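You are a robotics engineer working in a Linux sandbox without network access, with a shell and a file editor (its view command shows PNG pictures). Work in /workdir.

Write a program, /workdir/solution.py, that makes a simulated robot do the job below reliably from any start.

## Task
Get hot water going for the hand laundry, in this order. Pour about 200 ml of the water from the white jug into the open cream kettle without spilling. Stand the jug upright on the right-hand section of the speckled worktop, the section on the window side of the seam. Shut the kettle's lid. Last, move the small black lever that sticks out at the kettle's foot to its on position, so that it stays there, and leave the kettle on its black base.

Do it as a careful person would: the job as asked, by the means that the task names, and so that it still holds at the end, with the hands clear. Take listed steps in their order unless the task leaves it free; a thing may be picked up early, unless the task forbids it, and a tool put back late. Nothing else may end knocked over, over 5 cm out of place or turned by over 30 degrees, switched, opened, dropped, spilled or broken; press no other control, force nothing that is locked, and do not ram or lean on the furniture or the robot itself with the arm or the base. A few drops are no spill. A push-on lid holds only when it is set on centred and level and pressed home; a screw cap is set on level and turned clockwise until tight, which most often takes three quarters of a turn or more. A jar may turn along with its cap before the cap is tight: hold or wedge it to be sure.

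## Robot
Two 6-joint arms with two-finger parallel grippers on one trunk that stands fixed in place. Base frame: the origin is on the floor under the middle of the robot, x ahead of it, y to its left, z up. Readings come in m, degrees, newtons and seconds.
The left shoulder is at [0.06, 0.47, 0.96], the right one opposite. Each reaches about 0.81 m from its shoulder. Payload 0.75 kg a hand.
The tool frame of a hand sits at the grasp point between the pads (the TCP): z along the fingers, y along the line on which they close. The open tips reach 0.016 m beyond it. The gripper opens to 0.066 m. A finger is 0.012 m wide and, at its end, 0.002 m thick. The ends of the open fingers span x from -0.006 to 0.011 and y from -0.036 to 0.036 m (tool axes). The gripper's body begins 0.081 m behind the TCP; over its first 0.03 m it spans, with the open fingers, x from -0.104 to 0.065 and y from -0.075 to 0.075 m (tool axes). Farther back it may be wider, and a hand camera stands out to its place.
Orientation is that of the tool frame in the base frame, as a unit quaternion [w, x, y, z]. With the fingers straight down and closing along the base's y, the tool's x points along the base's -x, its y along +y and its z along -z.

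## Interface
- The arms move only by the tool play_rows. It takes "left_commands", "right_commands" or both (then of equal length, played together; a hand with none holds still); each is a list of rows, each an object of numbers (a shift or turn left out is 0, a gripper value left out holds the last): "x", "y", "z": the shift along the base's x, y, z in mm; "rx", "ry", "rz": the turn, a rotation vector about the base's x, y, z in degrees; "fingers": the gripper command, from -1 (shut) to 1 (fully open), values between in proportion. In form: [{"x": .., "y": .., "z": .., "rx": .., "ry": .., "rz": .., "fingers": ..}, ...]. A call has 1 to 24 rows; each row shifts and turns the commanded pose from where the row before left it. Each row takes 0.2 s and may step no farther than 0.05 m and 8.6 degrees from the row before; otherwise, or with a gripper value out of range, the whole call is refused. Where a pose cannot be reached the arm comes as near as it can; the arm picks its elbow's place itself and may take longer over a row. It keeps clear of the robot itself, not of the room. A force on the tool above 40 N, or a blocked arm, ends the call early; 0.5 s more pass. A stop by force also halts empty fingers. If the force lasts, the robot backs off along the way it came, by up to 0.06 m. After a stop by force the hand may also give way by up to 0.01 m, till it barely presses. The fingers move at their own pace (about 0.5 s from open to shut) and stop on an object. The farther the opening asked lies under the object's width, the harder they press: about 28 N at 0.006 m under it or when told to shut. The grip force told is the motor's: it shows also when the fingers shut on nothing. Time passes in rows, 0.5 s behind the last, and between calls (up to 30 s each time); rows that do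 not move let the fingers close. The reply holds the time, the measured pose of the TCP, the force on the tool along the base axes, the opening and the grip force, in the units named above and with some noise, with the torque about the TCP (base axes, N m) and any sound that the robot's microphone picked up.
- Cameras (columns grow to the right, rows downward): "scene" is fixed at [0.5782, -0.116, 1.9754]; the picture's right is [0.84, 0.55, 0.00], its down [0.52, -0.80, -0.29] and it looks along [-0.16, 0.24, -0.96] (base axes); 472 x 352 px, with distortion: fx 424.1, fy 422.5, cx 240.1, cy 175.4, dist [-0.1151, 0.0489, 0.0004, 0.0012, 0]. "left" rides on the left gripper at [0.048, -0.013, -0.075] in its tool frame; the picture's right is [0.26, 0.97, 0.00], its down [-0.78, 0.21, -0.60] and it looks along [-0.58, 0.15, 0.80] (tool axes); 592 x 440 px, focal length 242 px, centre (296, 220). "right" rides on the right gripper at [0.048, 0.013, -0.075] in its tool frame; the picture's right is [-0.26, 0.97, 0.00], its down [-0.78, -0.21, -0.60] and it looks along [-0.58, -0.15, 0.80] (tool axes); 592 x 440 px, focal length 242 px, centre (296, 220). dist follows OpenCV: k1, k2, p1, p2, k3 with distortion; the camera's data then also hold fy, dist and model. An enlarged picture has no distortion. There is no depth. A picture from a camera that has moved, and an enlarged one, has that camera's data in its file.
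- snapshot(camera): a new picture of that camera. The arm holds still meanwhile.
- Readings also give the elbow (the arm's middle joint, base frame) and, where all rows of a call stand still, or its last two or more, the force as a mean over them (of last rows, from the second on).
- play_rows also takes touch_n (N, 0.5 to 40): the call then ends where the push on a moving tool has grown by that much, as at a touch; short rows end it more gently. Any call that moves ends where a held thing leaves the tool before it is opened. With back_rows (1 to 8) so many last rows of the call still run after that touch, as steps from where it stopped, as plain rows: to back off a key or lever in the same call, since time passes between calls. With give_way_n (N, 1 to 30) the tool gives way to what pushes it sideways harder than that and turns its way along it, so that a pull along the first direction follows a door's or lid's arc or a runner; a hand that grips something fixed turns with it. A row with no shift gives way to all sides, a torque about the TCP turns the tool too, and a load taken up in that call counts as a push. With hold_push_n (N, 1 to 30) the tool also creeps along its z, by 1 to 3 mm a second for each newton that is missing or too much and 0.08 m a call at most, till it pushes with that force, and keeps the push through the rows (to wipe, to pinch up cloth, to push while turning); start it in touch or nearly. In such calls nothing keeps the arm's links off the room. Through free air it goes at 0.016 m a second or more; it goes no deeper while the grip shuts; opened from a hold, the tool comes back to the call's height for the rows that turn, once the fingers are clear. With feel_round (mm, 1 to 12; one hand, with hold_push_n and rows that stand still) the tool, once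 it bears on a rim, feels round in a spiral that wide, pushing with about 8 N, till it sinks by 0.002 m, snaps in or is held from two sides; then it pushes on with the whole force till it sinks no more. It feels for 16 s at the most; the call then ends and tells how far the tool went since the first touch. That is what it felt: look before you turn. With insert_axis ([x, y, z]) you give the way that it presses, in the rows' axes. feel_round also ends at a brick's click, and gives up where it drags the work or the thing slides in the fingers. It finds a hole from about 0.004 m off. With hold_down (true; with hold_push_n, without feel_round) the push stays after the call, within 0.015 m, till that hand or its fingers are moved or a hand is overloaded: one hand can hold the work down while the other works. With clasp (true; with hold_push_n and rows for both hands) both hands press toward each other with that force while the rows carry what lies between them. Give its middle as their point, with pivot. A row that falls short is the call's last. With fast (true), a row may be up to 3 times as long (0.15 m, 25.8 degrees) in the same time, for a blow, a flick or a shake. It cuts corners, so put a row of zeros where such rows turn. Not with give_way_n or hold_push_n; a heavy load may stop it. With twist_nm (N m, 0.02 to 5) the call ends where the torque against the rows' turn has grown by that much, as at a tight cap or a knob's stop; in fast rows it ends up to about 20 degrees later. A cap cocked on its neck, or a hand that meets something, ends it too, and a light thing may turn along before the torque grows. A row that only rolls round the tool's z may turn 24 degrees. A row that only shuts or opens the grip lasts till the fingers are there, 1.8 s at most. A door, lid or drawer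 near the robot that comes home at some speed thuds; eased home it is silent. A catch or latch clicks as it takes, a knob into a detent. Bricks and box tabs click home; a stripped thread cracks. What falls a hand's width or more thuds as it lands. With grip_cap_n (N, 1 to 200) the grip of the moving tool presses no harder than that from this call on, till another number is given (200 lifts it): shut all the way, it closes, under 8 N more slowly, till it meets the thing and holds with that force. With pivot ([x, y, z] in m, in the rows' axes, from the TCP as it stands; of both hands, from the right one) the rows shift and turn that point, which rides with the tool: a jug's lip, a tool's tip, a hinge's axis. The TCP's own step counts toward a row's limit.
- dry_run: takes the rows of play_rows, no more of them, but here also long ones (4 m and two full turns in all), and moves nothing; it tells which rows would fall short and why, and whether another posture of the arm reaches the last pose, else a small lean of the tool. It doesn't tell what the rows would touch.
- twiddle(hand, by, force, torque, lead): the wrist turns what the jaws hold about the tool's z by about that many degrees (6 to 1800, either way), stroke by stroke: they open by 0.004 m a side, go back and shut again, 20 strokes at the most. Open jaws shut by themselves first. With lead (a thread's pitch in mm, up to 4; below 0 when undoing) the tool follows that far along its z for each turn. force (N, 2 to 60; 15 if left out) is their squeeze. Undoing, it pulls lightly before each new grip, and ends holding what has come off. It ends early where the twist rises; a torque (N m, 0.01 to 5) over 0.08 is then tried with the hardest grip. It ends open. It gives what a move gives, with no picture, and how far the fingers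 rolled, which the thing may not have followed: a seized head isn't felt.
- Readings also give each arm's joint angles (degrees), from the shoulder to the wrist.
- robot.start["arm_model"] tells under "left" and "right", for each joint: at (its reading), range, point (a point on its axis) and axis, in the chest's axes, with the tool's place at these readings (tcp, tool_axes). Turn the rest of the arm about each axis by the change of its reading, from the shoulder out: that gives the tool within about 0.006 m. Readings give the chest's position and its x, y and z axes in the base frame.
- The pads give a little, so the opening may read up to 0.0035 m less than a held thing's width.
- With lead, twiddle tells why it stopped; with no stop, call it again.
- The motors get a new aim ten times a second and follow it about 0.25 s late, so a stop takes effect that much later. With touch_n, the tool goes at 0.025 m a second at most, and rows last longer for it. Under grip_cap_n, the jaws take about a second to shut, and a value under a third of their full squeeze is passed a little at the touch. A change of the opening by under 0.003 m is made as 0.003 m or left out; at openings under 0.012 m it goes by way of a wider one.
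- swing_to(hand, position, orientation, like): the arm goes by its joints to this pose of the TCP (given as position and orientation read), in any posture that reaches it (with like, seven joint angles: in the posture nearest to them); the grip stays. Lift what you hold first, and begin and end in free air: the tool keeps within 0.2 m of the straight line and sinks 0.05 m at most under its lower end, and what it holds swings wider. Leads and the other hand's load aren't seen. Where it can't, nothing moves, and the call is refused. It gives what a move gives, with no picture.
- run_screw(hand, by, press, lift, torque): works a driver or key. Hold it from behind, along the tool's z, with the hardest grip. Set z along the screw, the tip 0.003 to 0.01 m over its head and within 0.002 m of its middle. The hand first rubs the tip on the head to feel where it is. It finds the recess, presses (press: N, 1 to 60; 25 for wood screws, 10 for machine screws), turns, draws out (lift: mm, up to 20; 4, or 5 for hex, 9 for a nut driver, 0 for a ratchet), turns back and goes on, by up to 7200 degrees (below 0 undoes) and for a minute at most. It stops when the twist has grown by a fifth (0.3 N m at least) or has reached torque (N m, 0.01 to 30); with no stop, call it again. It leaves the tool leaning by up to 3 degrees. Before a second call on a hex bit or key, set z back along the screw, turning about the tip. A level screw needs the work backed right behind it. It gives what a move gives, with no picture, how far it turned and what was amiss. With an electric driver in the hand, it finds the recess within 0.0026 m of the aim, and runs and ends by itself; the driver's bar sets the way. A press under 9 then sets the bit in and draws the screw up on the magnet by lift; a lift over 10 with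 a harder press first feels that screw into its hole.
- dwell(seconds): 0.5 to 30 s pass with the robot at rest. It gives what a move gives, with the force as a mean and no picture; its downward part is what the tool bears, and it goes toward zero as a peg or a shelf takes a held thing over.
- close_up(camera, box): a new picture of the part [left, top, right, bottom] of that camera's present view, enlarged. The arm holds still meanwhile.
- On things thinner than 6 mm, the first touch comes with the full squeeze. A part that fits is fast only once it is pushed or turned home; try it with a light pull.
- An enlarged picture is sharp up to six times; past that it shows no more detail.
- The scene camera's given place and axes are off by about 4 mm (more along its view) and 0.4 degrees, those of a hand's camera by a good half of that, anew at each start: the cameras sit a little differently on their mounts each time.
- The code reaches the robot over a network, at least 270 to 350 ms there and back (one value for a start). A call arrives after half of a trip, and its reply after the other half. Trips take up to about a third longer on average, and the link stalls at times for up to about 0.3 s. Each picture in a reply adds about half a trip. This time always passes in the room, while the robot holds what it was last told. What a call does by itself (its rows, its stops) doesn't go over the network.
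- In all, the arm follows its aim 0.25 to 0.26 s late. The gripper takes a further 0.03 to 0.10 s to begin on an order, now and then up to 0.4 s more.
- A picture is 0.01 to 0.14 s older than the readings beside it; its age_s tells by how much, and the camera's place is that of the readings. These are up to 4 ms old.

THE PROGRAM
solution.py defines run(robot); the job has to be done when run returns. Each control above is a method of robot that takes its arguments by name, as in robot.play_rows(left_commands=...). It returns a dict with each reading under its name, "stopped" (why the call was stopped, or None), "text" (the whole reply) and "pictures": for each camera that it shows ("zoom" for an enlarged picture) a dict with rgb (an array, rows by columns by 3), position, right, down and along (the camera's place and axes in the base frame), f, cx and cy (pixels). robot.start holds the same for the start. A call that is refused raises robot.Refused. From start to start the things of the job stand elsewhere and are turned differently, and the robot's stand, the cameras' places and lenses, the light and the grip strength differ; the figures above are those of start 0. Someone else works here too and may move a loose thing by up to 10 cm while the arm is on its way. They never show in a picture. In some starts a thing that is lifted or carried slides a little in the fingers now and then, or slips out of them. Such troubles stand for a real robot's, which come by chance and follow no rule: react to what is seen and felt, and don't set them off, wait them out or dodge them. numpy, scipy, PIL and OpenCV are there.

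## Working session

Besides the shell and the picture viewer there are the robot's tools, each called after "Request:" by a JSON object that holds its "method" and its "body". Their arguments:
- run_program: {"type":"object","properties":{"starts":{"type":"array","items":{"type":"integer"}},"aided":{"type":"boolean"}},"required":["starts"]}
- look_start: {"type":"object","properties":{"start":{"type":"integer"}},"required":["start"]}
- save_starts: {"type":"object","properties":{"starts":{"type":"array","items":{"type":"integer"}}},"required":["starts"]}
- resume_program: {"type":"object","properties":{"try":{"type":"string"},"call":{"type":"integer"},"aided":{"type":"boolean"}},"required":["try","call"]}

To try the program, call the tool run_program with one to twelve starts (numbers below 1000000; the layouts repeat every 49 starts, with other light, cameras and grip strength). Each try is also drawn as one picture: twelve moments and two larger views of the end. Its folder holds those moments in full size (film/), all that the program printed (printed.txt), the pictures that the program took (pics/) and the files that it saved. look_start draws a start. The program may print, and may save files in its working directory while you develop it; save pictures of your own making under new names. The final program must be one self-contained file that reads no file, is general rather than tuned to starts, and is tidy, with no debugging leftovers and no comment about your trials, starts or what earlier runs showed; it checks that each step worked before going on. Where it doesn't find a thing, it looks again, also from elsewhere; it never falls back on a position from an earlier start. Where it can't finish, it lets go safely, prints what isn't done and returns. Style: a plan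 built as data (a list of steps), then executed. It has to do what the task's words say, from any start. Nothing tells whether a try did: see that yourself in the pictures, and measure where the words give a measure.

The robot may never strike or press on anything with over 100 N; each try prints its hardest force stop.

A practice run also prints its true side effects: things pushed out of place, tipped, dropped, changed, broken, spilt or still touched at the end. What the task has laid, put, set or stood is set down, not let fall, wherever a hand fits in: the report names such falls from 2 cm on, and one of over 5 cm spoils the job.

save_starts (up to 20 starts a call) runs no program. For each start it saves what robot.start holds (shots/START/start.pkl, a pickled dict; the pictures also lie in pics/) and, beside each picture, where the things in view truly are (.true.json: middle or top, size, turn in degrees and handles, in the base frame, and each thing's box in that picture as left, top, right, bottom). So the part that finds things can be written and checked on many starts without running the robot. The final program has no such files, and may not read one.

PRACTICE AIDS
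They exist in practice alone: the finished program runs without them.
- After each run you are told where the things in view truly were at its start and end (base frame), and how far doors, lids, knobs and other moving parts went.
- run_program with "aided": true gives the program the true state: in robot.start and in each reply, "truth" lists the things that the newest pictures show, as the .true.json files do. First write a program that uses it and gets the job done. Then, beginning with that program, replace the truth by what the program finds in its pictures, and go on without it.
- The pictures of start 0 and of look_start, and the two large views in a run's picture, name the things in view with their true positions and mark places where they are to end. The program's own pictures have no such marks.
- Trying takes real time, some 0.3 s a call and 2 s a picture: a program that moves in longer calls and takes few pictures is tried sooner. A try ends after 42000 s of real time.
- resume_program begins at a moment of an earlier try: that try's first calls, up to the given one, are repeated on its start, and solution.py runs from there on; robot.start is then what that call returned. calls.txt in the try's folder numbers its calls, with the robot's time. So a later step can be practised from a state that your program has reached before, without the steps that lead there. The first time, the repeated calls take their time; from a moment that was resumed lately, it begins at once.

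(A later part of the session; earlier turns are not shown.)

```bash
cd /workdir && ls && cat dev/log.py && wc -l src/*.py && cat rep.py
```

```text
base.py
build.py
calib.py
dev
ed.py
ex.py
gauge.py
geo.py
held.py
jugfit.py
lib0.py
lib1.py
mkexp.py
mont.py
pics
plan1.py
rep.py
rimfit.py
runs
shapes_dev.py
shots
show.py
solution.py
src
src_015
start0
summ.py
t1.py
t10.py
t11.py
t12.py
t13.py
t14.py
t15.py
t16.py
t17.py
t18.py
t19.py
t2.py
t20.py
t21.py
t22.py
t23.py
t24.py
t25.py
t26.py
t3.py
t4.py
t5.py
t6.py
t7.py
t8.py
t9.py
v
wet.py

import pickle, traceback
np.set_printoptions(suppress=True, linewidth=200)
D = dict(n=0, truth={}, fits=[], calls=[], job=None)
LINES = []
def say(*a):
    LINES.append(str(D['n']) + ' ' + ' '.join(str(x) for x in a))
def dd(A, B): return (difference(A, B) * [1e3, 1e3, 1e3, 1, 1, 1]).round(1)
class Spy:
    def __init__(s, r):
        s._r = r; s.start = dict(r.start); s.Refused = r.Refused
        if not s.start.get('pictures') or len(s.start['pictures']) < 3:
            s.start['pictures'] = {c: r.snapshot(camera=c)['pictures'][c] for c in ('scene', 'left', 'right')}
        if 'left_position' not in s.start: s.start.update({k: v for k, v in r.dwell(seconds=0.5).items() if k != 'pictures'})
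        D['truth'].update({t['name']: t for t in s.start.get('truth', [])})
    def __getattr__(s, name):
        def f(**k):
            r = getattr(s._r, name)(**k); D['n'] += 1
            D['truth'].update({t['name']: t for t in r.get('truth', [])})
            if 'left_position' in r:
                ex = [l for l in r['text'].split('\n') if not l.startswith(('left_', 'right_', 'chest', 'time', 'left joints', 'right joints', 'truth'))]
                ex = [e[:220] for e in ex if e.strip() and 'mean' not in e]
                if ex or r['stopped']: say('   TEXT', r['stopped'], ex)
                D['calls'].append((D['n'], name, k, {a: b for a, b in r.items() if a != 'pictures'}))
            return r
        return f
def jug_truth():
    j = D['truth'].get('white jug')
    return j and shift(*j['centre']) @ turn(z=j['yaw']) @ turn(y=-j['tilt']) @ shift(-.0205, 0, -.0725)
_View_init = View.__init__
def _vi(s, picture, screens=()):
    _View_init(s, picture, screens); s.src = (picture, screens); s.n = D['n']
View.__init__ = _vi
_match = match
def match(view, shape, guess, *a, **k):
    P, S = _match(view, shape, guess, *a, **k)
    import sys
    caller = sys._getframe(1).f_code.co_name
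    if caller != 'search':
        isjug = shape in (jug_shape, held_jug_shape)
        j = D['truth'].get('white jug')
        D['fits'].append(dict(n=view.n, src=view.src, jug=isjug, guess=guess, args=a, pose=P, shares=S, truth=j, angles=getattr(shape,'angles',())))
        say('  match', 'jug' if isjug else 'kettle', sys._getframe(2).f_code.co_name, dd(guess, P), ' '.join(f'{k} {v:.2f}' for k, v in S.items()))
    return P, S
_mh = match_held
def match_held(view, guess):
    P, S = _mh(view, guess)
    D['fits'].append(dict(n=view.n, src=view.src, jug=True, held=True, guess=guess, pose=P, shares=S, truth=D['truth'].get('white jug'), bearings=D['job'].bearings))
    say('  match held', dd(guess, P), ' '.join(f'{k} {v:.2f}' for k, v in S.items()))
    return P, S
_ks = kettle_shape
def kettle_shape(*a):
    f = _ks(*a); f.angles = a; return f
_wl = water_level
def water_level(v, j):
    h = _wl(v, j); say('  level', h and round(h * 1e3, 1), h and round(volume(h))); return h
def spy(cls, name, after):
    old = getattr(cls, name)
    def new(s, *a, **k):
        r = old(s, *a, **k); after(s, r, *a); return r
    new.__name__ = name
    setattr(cls, name, new)
def tj():
    j = D['truth'].get('white jug'); return j and (j['centre'], j['yaw'], j['tilt'], j['foot_top_z'])
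def peek(job):
    if job.robot.start.get('truth'): job.view('scene')
    return tj()
def st(a): return f"{a.side[0]} p {(a.pose[:3,3]*1e3).round(0)} lag {dd(a.command, a.pose)} F {a.force.round(0)} w {a.opening}"
spy(Job, 'search', lambda s, r, *a: say('found', a[0], r[:3, 3].round(3), round(heading(r[:3, 0])), 'true', jug_truth() is not None and a[0] == 'jug' and dd(jug_truth(), r)))
spy(Job, 'best_stroke', lambda s, r: say('stroke', r[0].side, 'side', round(heading(r[1][:3, 3])), 'pitch', round(lean(r[1]) - 90), 'angle', round(r[2])))
spy(Job, 'seize', lambda s, r, arm, *a: say('seized', st(arm), peek(s)))
spy(Job, 'let_go', lambda s, r: say('let go', peek(s)))
def wj(s, r):
    J = s.left.pose @ inv(s.hold); c = apply(J, [.0205, 0, .0725])
    say('watch', round(r, 1), 'est', c.round(3), round(heading(J[:3, 0])), round(lean(J), 1), 'true', tj(), st(s.left))
spy(Job, 'watch_jug', wj)
_send = Arm.send
def send(s, rows, **k):
    import sys
    r = _send(s, rows, **k); f = sys._getframe(1); names = []
    while f and len(names) < 5: names.append(f.f_code.co_name); f = f.f_back
    say('      .', [n for n in names if n not in ('follow', 'move', 'new', 'run')][:2], len(rows), st(s)); return r
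Arm.send = send
_init = Job.__init__
def init(s, r): _init(s, r); D['job'] = s
Job.__init__ = init
_print = print
def print(*a): say('PRINT', *a); _print(*a)
_run = run
def run(robot):
    try: _run(Spy(robot))
    except Exception as e:
        say(traceback.format_exc()); _print('EXC', repr(e))
    j = D['job']; _print('ml', j.first_ml and round(j.first_ml), j.now_ml and round(j.now_ml))
    open('dev.txt', 'w').write('\n'.join(LINES) + '\n')
    pickle.dump(dict(extra=D.get('extra'), fits=D['fits'], calls=D['calls'], state={k: v for k, v in j.__dict__.items() if k in ('kettle', 'jug', 'spot', 'hold')}), open('log.pkl', 'wb'))
   64 src/a_geom.py
  112 src/b_shapes.py
  252 src/c_vision.py
  115 src/d_arm.py
   77 src/e_measure.py
  484 src/f_job.py
   53 src/g_plan.py
 1157 total
import sys,re,glob
for d in sorted(glob.glob(f'runs/{sys.argv[1]}_start*'),key=lambda s:int(s.split('start')[1])):
    T=open(d+'/dev.txt').read().split('\n');print('==',d[5:])
    ci=[re.search(r'all ([\d.]+)',l)[1] for l in T if 'match jug close_in' in l];print('  close_in',ci,'held',min([re.search(r'all ([\d.]+)',l)[1] for l in T if 'match held' in l] or ['-']),'levels',[l.split()[-1] for l in T if '   level' in l],
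      'strokes',[l.split()[2][0]+l.split()[-1] for l in T if ' stroke ' in l])
    print('  seized',[(re.search(r' w ([\d.]+)',l)[1],(re.search(r'\], [-\d.]+, (\d+), \[',l) or '  ')[1]) for l in T if ' seized ' in l],'tilts',[l.split()[2] for l in T if ' watch ' in l])
    for l in T:
        if 'PRINT' in l or 'TEXT' in l and 'click' not in l or 'Traceback' in l: print('  ',l[:200])
```

```bash
cd /workdir && cat src/a_geom.py src/b_shapes.py src/c_vision.py
```

```text
import re
from collections import Counter, namedtuple
from itertools import product

import cv2
import numpy as np
from scipy.spatial.transform import Rotation

inv, norm = np.linalg.inv, np.linalg.norm
UP = np.array([0.0, 0.0, 1.0])
WORKTOP = 0.77


# ---------------------------------------------------------------- poses (4 x 4, metres and degrees)

def shift(x=0.0, y=0.0, z=0.0):
    pose = np.eye(4)
    pose[:3, 3] = x, y, z
    return pose


def turn(x=0.0, y=0.0, z=0.0):
    """The turn by a rotation vector."""
    pose = np.eye(4)
    pose[:3, :3] = cv2.Rodrigues(np.radians([x, y, z]).astype(float))[0]
    return pose


def aim(azimuth, pitch, roll=0.0):
    """A tool whose fingers point along azimuth and down by pitch; at roll 0 they close level."""
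    return turn(z=azimuth) @ turn(y=90 + pitch) @ turn(z=roll)


def apply(pose, points):
    return np.asarray(points, float) @ pose[:3, :3].T + pose[:3, 3]


def wrap(angle):
    return (angle + 180.0) % 360.0 - 180.0


def heading(vector):
    return float(np.degrees(np.arctan2(vector[1], vector[0])))


def lean(pose):
    return float(np.degrees(np.arccos(np.clip(pose[2, 2], -1, 1))))


def difference(start, end):
    """The shift and the rotation vector, in base axes, that lead from start to end."""
    spin = Rotation.from_matrix(end[:3, :3] @ start[:3, :3].T).as_rotvec(degrees=True)
    return np.r_[end[:3, 3] - start[:3, 3], spin]


def moved(pose, step):
    """The pose shifted, and turned about its own origin, by a step as difference() gives it."""
    result = turn(*step[3:]) @ pose
    result[:3, 3] = pose[:3, 3] + step[:3]
    return result


def levelled(pose):
    return shift(*pose[:3, 3]) @ turn(z=heading(pose[:3, 0]))


# ---------------------------------------------------------------- shapes of the things
# Each has its origin on the worktop under the body's axis and its x axis toward the handle.

DARK, PALE = "dark", "pale"
ROUND = np.radians(np.arange(0, 360, 5.0))


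def ring(radius, z, x=0.0):
    return np.c_[x + radius * np.cos(ROUND), radius * np.sin(ROUND), np.full(len(ROUND), z)]


def ball(x, z, radius):
    k = np.arange(80) + 0.5
    height, spin = 1 - k / 40, k * 2.39996
    wide = np.sqrt(1 - height ** 2)
    return np.array([x, 0, z]) + radius * np.c_[wide * np.cos(spin), wide * np.sin(spin), height]


def tube(line, radius):
    return [np.vstack([ball(*a, radius), ball(*b, radius)]) for a, b in zip(line, line[1:])]


def block(xs, ys, zs):
    return np.array([[x, y, z] for x in xs for y in ys for z in zs])


def about(x, z, angle):
    """The turn about a level hinge that crosses the x axis."""
    return shift(x, 0, z) @ turn(y=angle) @ shift(-x, 0, -z)


FINGER = np.vstack([block((-0.006, 0.010), (-0.001, 0.004), (0.017,)),
                    block((-0.018, 0.014), (-0.001, 0.030), (-0.025,)),
                    block((-0.030, 0.022), (0.002, 0.050), (-0.035, -0.07))])
GRIPPER = [block((-0.106, -0.05), (-0.027, 0.027), (-0.125, -0.08)), block((-0.05, 0.03), (-0.045, 0.045), (-0.12, -0.07)),
           block((-0.02, 0.018), (-0.035, 0.035), (-0.07, 0.0))]

JUG_HEIGHT, JUG_RADIUS, JUG_LIP = 0.145, 0.0588, (-0.070, 0.0, 0.145)
JUG_FLOOR, JUG_FLOOR_RADIUS, JUG_FLARE, JUG_POURING_RADIUS = 0.0035, 0.0478, 0.066, 0.0615
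SPOUT = np.cos(np.minimum(np.abs(ROUND - np.pi) / np.radians(32), 1) * np.pi / 2) ** 2
JUG_RIM = ring(JUG_RADIUS + 0.0111 * SPOUT, 0.1445)
HANDLE_TOP = (0.073, 0.1297)
JUG_SPOUT = np.vstack([JUG_RIM[SPOUT > 0.01], ring(0.055, 0.095)[SPOUT > 0.01]])
JUG_BODY = np.vstack([ring(0.0505, 0.0008), ring(0.0601, 0.1435), ring(0.0592, 0.1448)])
JUG_HANDLE = tube([(0.0645, 0.1297), (0.0806, 0.1297), (0.0899, 0.1258), (0.0938, 0.1165),
                   (0.0903, 0.053), (0.0866, 0.044), (0.0775, 0.0402), (0.059, 0.0402)], 0.0054)


def jug_shape(eye):
    """The jug as seen from eye: its convex pieces from back to front, and the bright line of its rim."""
    handle = [("handle", PALE, piece) for piece in JUG_HANDLE]
    trunk = [("body", None, JUG_SPOUT), ("body", PALE, JUG_BODY)]
    mouth = [("mouth", None, JUG_RIM * [1.05, 1.05, 1])] if eye[2] > JUG_HEIGHT + 0.01 else []
    pieces = handle + trunk + mouth if eye[0] < 0.05 else trunk + handle + mouth
    return pieces, JUG_RIM if mouth else None


def held_jug_shape(eye):
    """The jug from the side, without the top of its handle, which the hand hides."""
    handle = [("handle", PALE, piece) for piece in JUG_HANDLE[3:]]
    mouth = [("mouth", PALE, JUG_RIM * [1.02, 1.02, 1])] if eye[2] > JUG_HEIGHT else []
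    return handle + [("body", None, JUG_SPOUT), ("body", PALE, JUG_BODY)] + mouth, None


def round_jug_shape(eye):
    """What the jug shows whichever way it is turned."""
    return [("body", PALE, JUG_BODY), ("mouth", None, ring(0.062, 0.1445))], ring(JUG_RADIUS, 0.1445)


KETTLE_HEIGHT, LID_HINGE, LID_OPEN = 0.212, (0.061, 0.215), 82.0
LEVER_SIDE, LEVER_HINGE, LEVER_ON = -60.0, (0.0726, 0.038), 14.0
KETTLE_BASE = np.vstack([ring(0.090, 0.0), ring(0.0895, 0.0248)])
KETTLE_MOUTH = ring(0.0593, KETTLE_HEIGHT)
KETTLE_BODY = np.vstack([ring(0.0796, 0.0334), KETTLE_MOUTH])
KETTLE_SPOUT = np.array([[x, side * y, KETTLE_HEIGHT] for side in (-1, 1)
                         for x, y in ((-0.0434, 0.0323), (-0.0765, 0.0112), (-0.0805, 0.001))])
KETTLE_HANDLE = tube([(0.066, 0.1974), (0.0978, 0.1974), (0.1155, 0.19), (0.1229, 0.1723),
                      (0.1265, 0.085), (0.1191, 0.0673), (0.1014, 0.0599), (0.08, 0.0599)], 0.0112)
LID = np.maximum(np.vstack([ring(0.0579, 0.2118, -0.0011), ring(0.0579, 0.2185, -0.0011),
                            ring(0.03, 0.225, -0.0011)]), [-0.0457, -1, -1])
KNOB = np.vstack([ring(0.0116, 0.2367, -0.0145), ring(0.0116, 0.2407, -0.0145), ring(0.008, 0.2437, -0.0145)])
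STEM = block((0.078, 0.098), (-0.004, 0.004), (0.035, 0.040))
PADDLE = block((0.0974, 0.1267), (-0.0128, 0.0128), (0.0365, 0.0395))
GAUGE = np.array([apply(turn(z=side), [radius, 0, z]) for side in (-113, -103, -93)
                  for radius, z in ((0.0778, 0.051), (0.0654, 0.161))])


def kettle_shape(lid=LID_OPEN, lever=0.0):
    """The kettle's shape with its lid and its lever at these angles."""
    sides = [("handle", DARK, piece) for piece in KETTLE_HANDLE]
    sides += [("lever", DARK, apply(turn(z=LEVER_SIDE) @ about(*LEVER_HINGE, lever), piece)) for piece in (STEM, PADDLE)]
    top = [("lid", DARK, apply(about(*LID_HINGE, lid), piece)) for piece in (LID, KNOB)]

    def shape(eye):
        near = [piece for piece in sides if piece[2].mean(0)[:2] @ eye[:2] > 0]
        far = [piece for piece in sides if piece[2].mean(0)[:2] @ eye[:2] <= 0]
        body = [("body", PALE, KETTLE_BODY)]
        if apply(turn(z=103), eye)[0] > 0.065 + 0.2 * norm(eye):
            body.append(("gauge", DARK, GAUGE))
        if eye[2] > KETTLE_HEIGHT:
            body += [("mouth", DARK, KETTLE_MOUTH), ("mouth", DARK, KETTLE_SPOUT)] + near + top
        else:
            body = top + body + near
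        return [("base", DARK, KETTLE_BASE)] + far + body, None

    return shape


JUG_BULK = np.vstack([JUG_BODY, JUG_RIM] + JUG_HANDLE)
KETTLE_BULK = np.vstack([points for _, _, points in kettle_shape()(UP)[0]])


# ---------------------------------------------------------------- fitting a shape to the edges in a picture

BRIGHTER_OUTSIDE, DARKER_OUTSIDE, EITHER, RIDGE = range(4)
Doubt = namedtuple("Doubt", "reach spread depths")
SCENE_DOUBT = Doubt(0.03, [0.03, 0.03, 0.01, 0.4, 0.4, 20], (0.0,))
HAND_DOUBT = Doubt(0.04, [0.03, 0.03, 0.03, 4, 4, 8], (-0.024, -0.012, 0, 0.012, 0.024))
HELD_SPREAD = [0.03, 0.03, 0.03, 4, 8, 0.02]


class View:
    """A picture with its camera. screens: convex sets of points that hide what lies behind them."""

    def __init__(self, picture, screens=()):
        self.rgb = np.ascontiguousarray(picture["rgb"])
        self.eye = np.array(picture["position"], float)
        self.axes = np.array([picture["right"], picture["down"], picture["along"]], float)
        self.focal = np.array([picture["f"], picture.get("fy", picture["f"])], float)
        self.centre = np.array([picture["cx"], picture["cy"]], float) - 0.5
        self.dist = picture.get("dist")
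        self.size = np.array(self.rgb.shape[1::-1])
        colour = self.rgb.astype(np.float32) + 12
        self.light = np.log(colour.mean(2))
        self.tint = cv2.GaussianBlur(np.log(colour[..., 2] / colour[..., 0]), (0, 0), 1.0)
        self.maps = {}
        self.free = np.ones(self.light.shape, np.uint8)
        for points in screens:
            self.paint(self.free, points, 0)

    def project(self, points):
        local = (np.asarray(points, float) - self.eye) @ self.axes.T
        flat = local[..., :2] / np.maximum(local[..., 2:], 1e-3)
        if self.dist is not None:
            r2 = np.minimum((flat ** 2).sum(-1, keepdims=True), 1.0)
            flat = flat * (1 + self.dist[0] * r2 + self.dist[1] * r2 ** 2)
        return flat * self.focal + self.centre

    def ray(self, pixel):
        direction = np.r_[(np.asarray(pixel) - self.centre) / self.focal, 1] @ self.axes
        return direction / norm(direction)

    def paint(self, image, points, value):
        """Fills the outline of a convex set of points; gives the numbers of the points on that outline."""
        pixels = np.clip(self.project(points), -2e4, 2e4)
        hull = cv2.convexHull(pixels.astype(np.float32), returnPoints=False)[:, 0]
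        cv2.fillConvexPoly(image, (pixels[hull] * 4).round().astype(np.int32), value, shift=2)
        return hull

    def holds(self, pixels, margin=0):
        u, v = np.moveaxis(np.clip(pixels, 0, self.size - 1).astype(int), -1, 0)
        return np.all((pixels >= margin) & (pixels < self.size - 1 - margin), axis=-1) & (self.free[v, u] > 0)

    def scale(self, point):
        """Pixels per metre at a point."""
        return self.focal[0] / max((point - self.eye) @ self.axes[2], 0.02)

    def edge_maps(self, shrink):
        """For each kind of edge and each of 16 directions, how much each pixel looks like it."""
        if shrink not in self.maps:
            small, free = (cv2.resize(image, None, fx=1 / shrink, fy=1 / shrink, interpolation=cv2.INTER_AREA)
                           for image in (self.light, self.free))
            small = cv2.GaussianBlur(small, (0, 0), 0.7)
            gx, gy = (cv2.Sobel(small, -1, dx, 1 - dx) / 8 for dx in (1, 0))
            xx, xy, yy = (cv2.Sobel(small, -1, dx, 2 - dx) / 4 for dx in (2, 1, 0))
            pale = np.clip((small - np.percentile(small, 85) + 1.0) / 0.4, 0, 1)
            maps = np.zeros((4, 16) + small.shape, np.float32)
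            for k in range(16):
                c, s = np.cos(k * np.pi / 8), np.sin(k * np.pi / 8)
                across, along = c * gx + s * gy, np.abs(c * gy - s * gx)
                crest = -(c * c * xx + 2 * c * s * xy + s * s * yy) - np.abs(s * s * xx - 2 * c * s * xy + c * c * yy)
                kinds = [(across - along, 0.08, 1), (-across - along, 0.08, 1),
                         (np.abs(across) - along, 0.015, np.roll(pale, (round(2 * s), round(2 * c)), (0, 1))),
                         (crest, 0.012, pale * np.roll(pale, (round(2 * s), round(2 * c)), (0, 1)))]
                for kind, (value, half, weight) in enumerate(kinds):
                    value = np.maximum(value, 0)
                    value = value / (value + half) * weight * free
                    maps[kind, k] = cv2.GaussianBlur(cv2.dilate(value, np.ones((2, 2))), (0, 0), 0.6)
            self.maps[shrink] = maps
        return self.maps[shrink]


def read(image, pixels):
    pixels = np.asarray(pixels, np.float32)
    return cv2.remap(image, pixels[..., 0], pixels[..., 1], cv2.INTER_LINEAR, borderMode=cv2.BORDER_REPLICATE)


def outline(view, shape, pose, spacing):
    """The edges that a shape shows: their points (in its frame), normals in the picture, kinds and parts."""
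    eye = apply(inv(pose), view.eye)
    pieces, ridge = shape(eye)
    labels = np.zeros(view.size[::-1], np.uint8)
    loops = [points[view.paint(labels, apply(pose, points), number)]
             for number, (_, _, points) in enumerate(pieces, 1)]
    parts = np.array(["room"] + [piece[0] for piece in pieces])
    dark = np.array([False] + [piece[1] == DARK for piece in pieces])
    found = []
    for number, loop in enumerate(loops + ([] if ridge is None else [ridge]), 1):
        loop = np.vstack([loop, loop[:1]])
        run = np.r_[0, np.cumsum(norm(np.diff(loop, axis=0), axis=1))]
        marks = np.arange(spacing / 2, run[-1], spacing)
        before, points, after = (np.stack([np.interp(marks + d, run, c, period=run[-1]) for c in loop.T], 1)
                                 for d in (-0.001, 0, 0.001))
        pixels = view.project(apply(pose, points))
        along = view.project(apply(pose, after)) - view.project(apply(pose, before))
        normals = np.c_[along[:, 1], -along[:, 0]] / (norm(along, axis=1, keepdims=True) + 1e-9)
        keep = view.holds(pixels, 4)
        points, pixels, normals = points[keep], pixels[keep], normals[keep]
        inside, outside = (labels[tuple((pixels + d * normals).round().astype(int).T[::-1])] for d in (-2, 2))
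        if number > len(pieces):
            keep, kinds, part = np.ones(len(points), bool), np.full(len(points), RIDGE), "rim"
        else:
            keep = (inside == number) & (outside < number) & (parts[outside] != parts[number])
            keep &= ~(dark[number] & dark[outside]) & (pieces[number - 1][1] is not None)
            kinds = np.where(dark[number], BRIGHTER_OUTSIDE, np.where(dark[outside], DARKER_OUTSIDE, EITHER))
            part = parts[number]
        found.append((points[keep], normals[keep], kinds[keep], np.full(keep.sum(), part)))
    return [np.concatenate(column) for column in zip(*found)]


def sweep(view, shape, pose, reach, grain):
    """Slides the shape's outline over the picture; gives the best score and the pose that goes with it."""
    points, normals, kinds, _ = outline(view, shape, pose, 4 * grain)
    if len(points) < 20:
        return 0.0, pose
    middle = apply(pose, points.mean(0))
    scale = view.scale(middle)
    shrink = max(1.0, 2 ** (round(2 * np.log2(scale * grain)) / 2))
    maps = view.edge_maps(shrink)
    n = int(reach * scale / shrink) + 1
    total = np.zeros((2 * n + 1, 2 * n + 1), np.float32)
    cells = ((view.project(apply(pose, points)) + 0.5) / shrink).astype(int)
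    directions = np.round(np.arctan2(normals[:, 1], normals[:, 0]) * 8 / np.pi).astype(int) % 16
    for (u, v), kind, k in zip(cells, kinds, directions):
        patch = maps[kind, k, max(v - n, 0):v + n + 1, max(u - n, 0):u + n + 1]
        top, left = max(n - v, 0), max(n - u, 0)
        total[top:top + patch.shape[0], left:left + patch.shape[1]] += patch
    v, u = np.unravel_index(total.argmax(), total.shape)
    slide = np.array([u - n, v - n]) * shrink / scale @ view.axes[:2]
    return float(total.max()) / max(len(points), 0.1 / grain), shift(*slide) @ pose


def nearest_edges(view, pixels, normals, kinds, width, ridge_px):
    """Along each normal, the offset of the likeliest edge within width, and how clear that edge is."""
    step = max(0.5, width / 12)
    offsets = np.arange(-20, 21) * step
    tangents = normals[:, ::-1] * [-1, 1]

    def profile(image, extra):
        line = pixels[:, None] + (offsets + extra[:, None])[..., None] * normals[:, None]
        return sum(read(image, line + k * tangents[:, None]) for k in (-3, -1.5, 0, 1.5, 3)) / 5

    gap = np.where(kinds == RIDGE, np.maximum(ridge_px, 1.3), max(1.0, step))
    before, middle, after = (profile(view.light, k * gap) for k in (-1, 0, 1))
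    rise = after - before
    change = np.hypot(rise, 1.5 * (profile(view.tint, gap) - profile(view.tint, -gap)))
    crest = middle - (before + after) / 2 - 0.25 * np.abs(rise)
    value = np.choose(kinds[:, None], [rise / 0.2, -rise / 0.2, change / 0.08, crest / 0.04])
    value = np.maximum(value, 0)
    peak = (value >= np.roll(value, 1, 1)) & (value > np.roll(value, -1, 1)) & (np.abs(offsets) <= width)
    clear = peak * value / (value + 1)
    best = np.clip((clear * np.exp(-0.5 * (offsets / (0.7 * width)) ** 2)).argmax(1), 1, len(offsets) - 2)
    rows = np.arange(len(best))
    low, top, high = (value[rows, best + k] for k in (-1, 0, 1))
    between = np.clip(0.5 * (high - low) / np.maximum(2 * top - low - high, 1e-6), -0.5, 0.5)
    return offsets[best] + between * step, clear[rows, best]


def fit(view, shape, pose, spread, prior):
    """Draws a pose onto the edges in a view. spread: how far it may lie from prior (m, degrees).
    Gives the pose and, for each part, the share of its outline that met a clear edge."""
    nudges = np.diag([1e-4] * 3 + [0.05] * 3)
    for width in (0.008, 0.005, 0.003, 0.002, 0.0015, 0.0015):
        points, normals, kinds, parts = outline(view, shape, pose, 0.003)
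        if len(points) == 0:
            return pose, {"all": 0.0}
        world = apply(pose, points)
        pixels = view.project(world)
        scales = view.focal[0] / np.maximum((world - view.eye) @ view.axes[2], 0.02)
        scale = np.median(scales)
        offsets, clear = nearest_edges(view, pixels, normals, kinds, max(2.0, width * scale), 0.002 * scales)
        slopes = np.stack([((view.project(apply(moved(pose, d), points)) - pixels) * normals).sum(1) / d.sum()
                           for d in nudges], 1)
        noise = max(0.6, 0.25 * width * scale)
        step, stiffness = np.zeros(6), np.diag(1 / np.square(spread))
        stiffness[3:, 3:] = pose[:3, :3] @ stiffness[3:, 3:] @ pose[:3, :3].T
        for _ in range(6):
            miss = (offsets - slopes @ step) / noise
            weight = 0.2 * clear ** 2 / noise ** 2 / (1 + (miss / 1.5) ** 2) ** 2
            step = np.linalg.solve(slopes.T * weight @ slopes + stiffness,
                                   slopes.T * weight @ offsets + stiffness @ difference(pose, prior))
        pose = moved(pose, step)
    met = (np.abs(miss) < 2) & (clear > 0.4)
    shares = {str(part): float(met[parts == part].mean()) for part in np.unique(parts)}
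    return pose, {"all": float(met.sum() / max(len(met), 120)), **shares}


def stood(view, pose, level):
    """The pose slid along the line of sight until it stands at this level."""
    sight = pose[:3, 3] + 0.1 * UP - view.eye
    return shift(*(sight * (level - pose[2, 3]) / min(sight[2], -0.02))) @ pose


def scan(view, shape, yaws, grain):
    """The likeliest places of a shape anywhere on the worktop, best first."""
    found = []
    for x, y, yaw in product(np.arange(0.25, 0.71, 0.11), np.arange(-0.33, 0.56, 0.11), yaws):
        pose = shift(x, y, WORKTOP) @ turn(z=yaw)
        if view.holds(view.project(pose[:3, 3] + 0.1 * UP), -40):
            score, pose = sweep(view, shape, pose, 0.06, grain)
            found.append((score, stood(view, pose, WORKTOP)))
    places = []
    for _, pose in sorted(found, key=lambda entry: -entry[0]):
        if all(norm(pose[:2, 3] - other[:2, 3]) > 0.05 for other in places):
            places.append(pose)
    return places[:6]


def best(fits):
    return max(fits, key=lambda result: result[1]["all"])


def refine(view, shape, starts, reach, grain, spread, prior=None):
    """Sweeps from each start, draws the likeliest few onto the edges and gives the best fit."""
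    swept = sorted((sweep(view, shape, pose, reach, grain) for pose in starts), key=lambda entry: -entry[0])
    return best(fit(view, shape, pose, spread, pose if prior is None else prior) for _, pose in swept[:5])


def deeper(view, pose, depth):
    sight = pose[:3, 3] + 0.1 * UP - view.eye
    return shift(*depth * sight / norm(sight)) @ pose


def match(view, shape, guess, doubt, turns=(0,)):
    """The best fit of a shape near a guess, starting from these turns."""
    reach, spread, depths = doubt
    prior = guess if len(turns) == 1 else None
    starts = [deeper(view, guess @ turn(z=yaw), depth) for yaw, depth in product(turns, depths)]
    first = refine(view, shape, starts, reach, 0.002 if len(depths) == 1 else 0.003, spread, prior)
    near = shift(*first[0][:3, 3] - guess[:3, 3]) @ guess @ turn(z=heading((inv(guess) @ first[0])[:3, 0]))
    starts = [deeper(view, near @ turn(z=yaw), depth / 2) for yaw, depth in product((-10, -5, 0, 5, 10), depths)]
    return best([first, refine(view, shape, starts, 0.02, 0.002, spread, prior)])


def match_held(view, guess):
    """The best fit of the held jug, which may have tipped in the fingers. Its spin about its own axis is kept."""
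    starts = [deeper(view, guess @ about(*HANDLE_TOP, -slip) @ turn(x=aside), depth)
              for slip, aside, depth in product(range(-12, 25, 4), (-4, 0, 4), (-0.01, 0.01))]
    first = refine(view, held_jug_shape, starts, 0.03, 0.002, HELD_SPREAD)
    starts = [deeper(view, first[0] @ turn(aside, slip), depth)
              for slip, aside, depth in product((-3, 0, 3), (-3, 0, 3), (-0.008, 0, 0.008))]
    return best([first, refine(view, held_jug_shape, starts, 0.012, 0.002, HELD_SPREAD)])
```

```bash
cd /workdir && cat src/d_arm.py src/e_measure.py src/g_plan.py
```

```text
# ---------------------------------------------------------------- the arms

class Trouble(Exception):
    """A step did not work."""


UPPER_ARM, FOREARM, HAND = 0.3059, 0.300, 0.200
FULL_OPENING = 0.066


def between(start, end, count):
    return [moved(start, difference(start, end) * (k + 1) / count) for k in range(count)]


class Arm:
    """One arm. Its joints are soft, so it keeps the commanded pose apart from the pose that it reads."""

    def __init__(self, robot, side):
        self.robot, self.side = robot, side
        self.shoulder = np.array([0.06, 0.47 if side == "left" else -0.47, 0.96])
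        self.rest = shift(0.30, self.shoulder[1], 1.16) @ aim(0, 90)
        self.note(robot.start)
        self.command = self.pose
        self.clicks = 0

    def note(self, reply):
        w, x, y, z = reply[self.side + "_orientation"]
        self.pose = shift(*reply[self.side + "_position"])
        self.pose[:3, :3] = Rotation.from_quat([x, y, z, w]).as_matrix()
        self.opening = reply[self.side + "_grip_width"]
        self.force = np.array(reply[self.side + "_ft_force"], float)

    def fingers(self):
        return [apply(self.pose, (FINGER + [0, self.opening / 2, 0]) * [1, side, 1]) for side in (-1, 1)]

    def joints(self, pose):
        """Swing, the slopes of upper arm and forearm from the vertical, the three wrist angles; and the span."""
        line = pose[:3, 3] - HAND * pose[:3, 2] - self.shoulder
        span = norm(line)
        corners = [(a * a + span * span - b * b) / (2 * a * span) for a, b in ((UPPER_ARM, FOREARM), (FOREARM, UPPER_ARM))]
        slope, rise, fall = np.degrees(np.arccos(np.clip([line[2] / span] + corners, -1, 1)))
        wrist = (turn(z=heading(line)) @ turn(y=slope + fall)).T @ pose
        return np.array([heading(line), slope - rise, slope + fall,
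                         heading(wrist[:3, 2]), lean(wrist), heading([-wrist[2, 0], wrist[2, 1]])]), span

    def place(self, joints):
        swing, upper, fore, twist, bend, roll = joints
        return (shift(*self.shoulder) @ turn(z=swing) @ turn(y=upper) @ shift(z=UPPER_ARM) @ turn(y=fore - upper)
                @ shift(z=FOREARM) @ turn(z=twist) @ turn(y=bend) @ turn(z=roll) @ shift(z=HAND))

    def ease(self, pose):
        """Below 0 where the arm cannot take the pose; 1 where it is far from all its limits."""
        (_, upper, _, twist, bend, roll), span = self.joints(pose)
        x, _, z = apply(pose, [0, 0, -HAND])
        return min(1.0, (0.596 - span) / 0.05, (span - 0.18) / 0.05, (78 - upper) / 10, (bend - 18) / 20,
                   (120 - bend) / 15, (165 - abs(twist)) / 20, (165 - abs(roll)) / 20, max(x - 0.09, z - 0.97) / 0.03)

    def tucked(self, pose):
        """The resting posture, swung round toward a pose."""
        return self.place(np.r_[self.joints(pose)[0][0], self.joints(self.rest)[0][1:]])

    def by_joints(self, start, end):
        first, last = self.joints(start)[0], self.joints(end)[0]
        return [self.place(q) for q in np.linspace(first, last, int(np.abs(last - first).max() / 5) + 2)[1:]]

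    def send(self, rows, **options):
        """Plays rows. Gives the reply, with "short" set where they were cut short."""
        reply = self.robot.play_rows(**{self.side + "_commands": rows}, **options)
        self.note(reply)
        self.clicks += "click" in reply["text"]
        misses = re.findall(r"short by ([\d.]+) m and ([\d.]+) degrees", reply["text"])
        reply["short"] = bool(reply["stopped"]) or any(float(m) > 0.01 or float(d) > 7 for m, d in misses)
        if reply["short"]:
            self.command = self.pose
        return reply

    def follow(self, poses, step=0.03, angle=7.0, opening=None, **options):
        """Commands a path, in rows no longer than step and angle. Gives the last reply."""
        path = [self.command]
        for pose in poses:
            change = difference(path[-1], pose)
            path += between(path[-1], pose, int(max(norm(change[:3]) / step, norm(change[3:]) / angle)) + 1)
        rows = [dict(zip(("x", "y", "z", "rx", "ry", "rz"), (difference(a, b) * [1e3, 1e3, 1e3, 1, 1, 1]).tolist()))
                for a, b in zip(path, path[1:])]
        if opening is not None:
            rows[0]["fingers"] = 2 * opening / FULL_OPENING - 1
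        self.command = path[-1]
        for first in range(0, len(rows), 24):
            reply = self.send(rows[first:first + 24], **options)
            if reply["short"]:
                break
        return reply

    def move(self, poses, **options):
        reply = self.follow(poses, **options)
        if reply["short"]:
            raise Trouble(f"the {self.side} arm was stopped ({reply['stopped'] or 'out of reach'})")
        return reply

    def shove(self, goal):
        """The command that brings the hand to goal if it lags as it does now."""
        return moved(goal, np.clip(difference(self.pose, self.command), *np.outer((-1, 1), [0.035] * 3 + [7] * 3)))

    def settle(self, goal, tries=3, within=0.002):
        """Leads the command until the pose read is the goal."""
        for _ in range(tries):
            miss = difference(self.pose, goal)
            if norm(miss[:3]) < within and norm(miss[3:]) < 400 * within:
                break
            self.move([self.shove(goal)], step=0.012, angle=3)

    def grip(self, opening):
        self.send([{"fingers": 2 * opening / FULL_OPENING - 1}])


# ---------------------------------------------------------------- water and worktop

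def water_level(view, jug):
    """The height at which the far wall inside the jug turns darker and greener, or None."""
    eye = apply(inv(jug), view.eye)
    heights = np.arange(0.0, 0.1, 0.00025)
    wall = np.stack([ring(JUG_FLOOR_RADIUS + JUG_FLARE * h, h) for h in heights])
    wall = wall[:, np.cos(ROUND - np.radians(heading(eye))) < -0.6]
    at_rim = wall + (eye - wall) * (JUG_HEIGHT - wall[..., 2:]) / (eye[2] - wall[..., 2:])
    pixels = view.project(apply(jug, wall))
    seen = (norm(at_rim[..., :2], axis=-1) < 0.054) & view.holds(pixels)
    colour = np.log(read(cv2.GaussianBlur(view.rgb.astype(np.float32), (0, 0), 1.0), pixels) + 12)
    signal = colour.mean(-1) + 2 * (colour[..., 0] - colour[..., 1])
    rise = np.tanh(cv2.Sobel(cv2.GaussianBlur(signal, (1, 0), 0, sigmaY=2.5), -1, 0, 1) / 0.3)
    score = (rise * seen).sum(1) / np.maximum(seen.sum(1), 8)
    return float(heights[score.argmax()]) if score.max() > 0.25 else None


def volume(level):
    """The millilitres in the jug at a level."""
    low, high = (JUG_FLOOR_RADIUS + JUG_FLARE * h for h in (JUG_FLOOR, level))
    return 1e6 * np.pi * (level - JUG_FLOOR) * (low * low + low * high + high * high) / 3


def kept_at(tilt):
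    """The millilitres that stay below the jug's lip at a tilt."""
    x, z = np.meshgrid(np.arange(-0.06, 0.06, 0.0005), np.arange(JUG_FLOOR, JUG_HEIGHT, 0.0005))
    cells = 0.5 * np.sqrt(np.maximum((JUG_FLOOR_RADIUS + JUG_FLARE * z) ** 2 - x ** 2, 0))
    return float(cells[np.degrees(np.arctan2(JUG_HEIGHT - z, x + JUG_POURING_RADIUS)) > tilt].sum())


def tilt_that_leaves(millilitres):
    tilts = np.arange(84, 20, -1.0)
    return float(np.interp(millilitres, [kept_at(tilt) for tilt in tilts], tilts))


def lamp_is_lit(view, kettle):
    """Whether the blue lamp on the lever shines."""
    region = np.zeros_like(view.free)
    view.paint(region, apply(kettle @ turn(z=LEVER_SIDE), block((0.09, 0.135), (-0.022, 0.022), (0.02, 0.045))), 1)
    red, _, blue = np.moveaxis(view.rgb.astype(int), -1, 0)
    return int(((region > 0) & (blue > red + 18) & (blue > 1.5 * red)).sum()) >= 12


class Worktop:
    """The worktop's front edge, its seam, and what lies about on it, from one picture."""
    XS, YS = np.arange(0.12, 0.70, 0.002), np.arange(-0.40, 0.45, 0.002)

    def __init__(self, view, things):
        self.grid = np.stack(np.meshgrid(self.XS, self.YS, [WORKTOP], indexing="ij"), -1)[:, :, 0]
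        pixels = view.project(self.grid)
        clear = view.free.copy()
        for points in things:
            view.paint(clear, points, 0)
        seen = view.holds(pixels) & (read(clear, pixels) > 0)
        colour = np.log(read(view.rgb, pixels).astype(np.float32) + 12)
        light = colour.mean(-1)
        bare = light > np.percentile(light[seen], 80) - 0.7
        greenness = colour[..., 1] - colour[..., 0]
        bare &= np.abs(greenness - np.median(greenness[seen & bare])) < 0.15
        self.cluttered = seen & ~bare
        edges = (np.roll(bare & seen, -3, 0) & np.roll(self.cluttered, 3, 0)).sum(1)[3:-3]
        front = 3 + int(cv2.blur(edges.astype(np.float32), (1, 5)).argmax())
        sides = np.minimum(np.roll(light, 4, 1), np.roll(light, -4, 1))
        line = (sides - light > 0.08) & seen & np.roll(bare, 4, 1) & np.roll(bare, -4, 1)
        votes = cv2.dilate(line[front:front + 120].astype(np.uint8), np.ones((1, 3))).sum(0)
        self.front, self.seam = self.XS[front] + 0.01, self.YS[votes.argmax()]
        self.found = edges.max() > 100 and votes.max() > 35

    def clutter(self, place, radius):
        return float(self.cluttered[norm(self.grid[..., :2] - place, axis=-1) < radius].mean())

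    def bears(self, place, margin):
        """Whether a place is on the right-hand section, this far from the seam and the front edge."""
        return place[0] > self.front + margin and place[1] < self.seam - margin


# ---------------------------------------------------------------- the plan

Step = namedtuple("Step", "name act needed back_to", defaults=(None, None))
FIND_KETTLE, FIND_JUG = "find the kettle", "find the jug"
TRIES = 6

PLAN = [
    Step(FIND_KETTLE, Job.find_kettle),
    Step(FIND_JUG, Job.find_jug),
    Step("choose a clear place on the right-hand section", Job.choose_spot, lambda job: job.spot is None),
    Step("bring the jug's handle round to the left hand", Job.present_jug, Job.jug_is_needed, FIND_JUG),
    Step("read the water level in the jug", Job.read_level, Job.short_of_water, FIND_JUG),
    Step("take the jug by its handle", Job.take_jug, Job.short_of_water, FIND_JUG),
    Step("pour about 200 ml into the kettle", Job.pour, Job.short_of_water, FIND_KETTLE),
    Step("stand the jug on the right-hand section", Job.stand_jug, lambda job: job.holder is not None, FIND_JUG),
    Step("check the amount poured", Job.check_amount, None, FIND_JUG),
    Step("shut the lid", Job.shut_lid),
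    Step("switch the kettle on", Job.switch_on),
    Step("take the hands away", Job.withdraw),
]


def get_clear(job):
    """Tries to stand a held jug down and take the hands away. Tells whether the hands are empty."""
    for _ in range(TRIES):
        try:
            job.recover()
            break
        except (Trouble, job.robot.Refused) as trouble:
            print(f"Could not get clear: {trouble}")
    return job.holder is None


def run(robot):
    job = Job(robot)
    names = [step.name for step in PLAN]
    failures, at = Counter(), 0
    while at < len(PLAN):
        step = PLAN[at]
        try:
            if step.needed is None or step.needed(job):
                step.act(job)
            at += 1
        except (Trouble, robot.Refused) as trouble:
            print(f"Could not {step.name}: {trouble}")
            failures[step.name] += 1
            if not get_clear(job) or failures[step.name] >= TRIES:
                print("Not done: " + "; ".join(names[at:]))
                return
            at = names.index(step.back_to or step.name)
    print(f"Done: {job.first_ml - job.now_ml:.0f} ml poured, jug stood down, lid shut, kettle on.")
```

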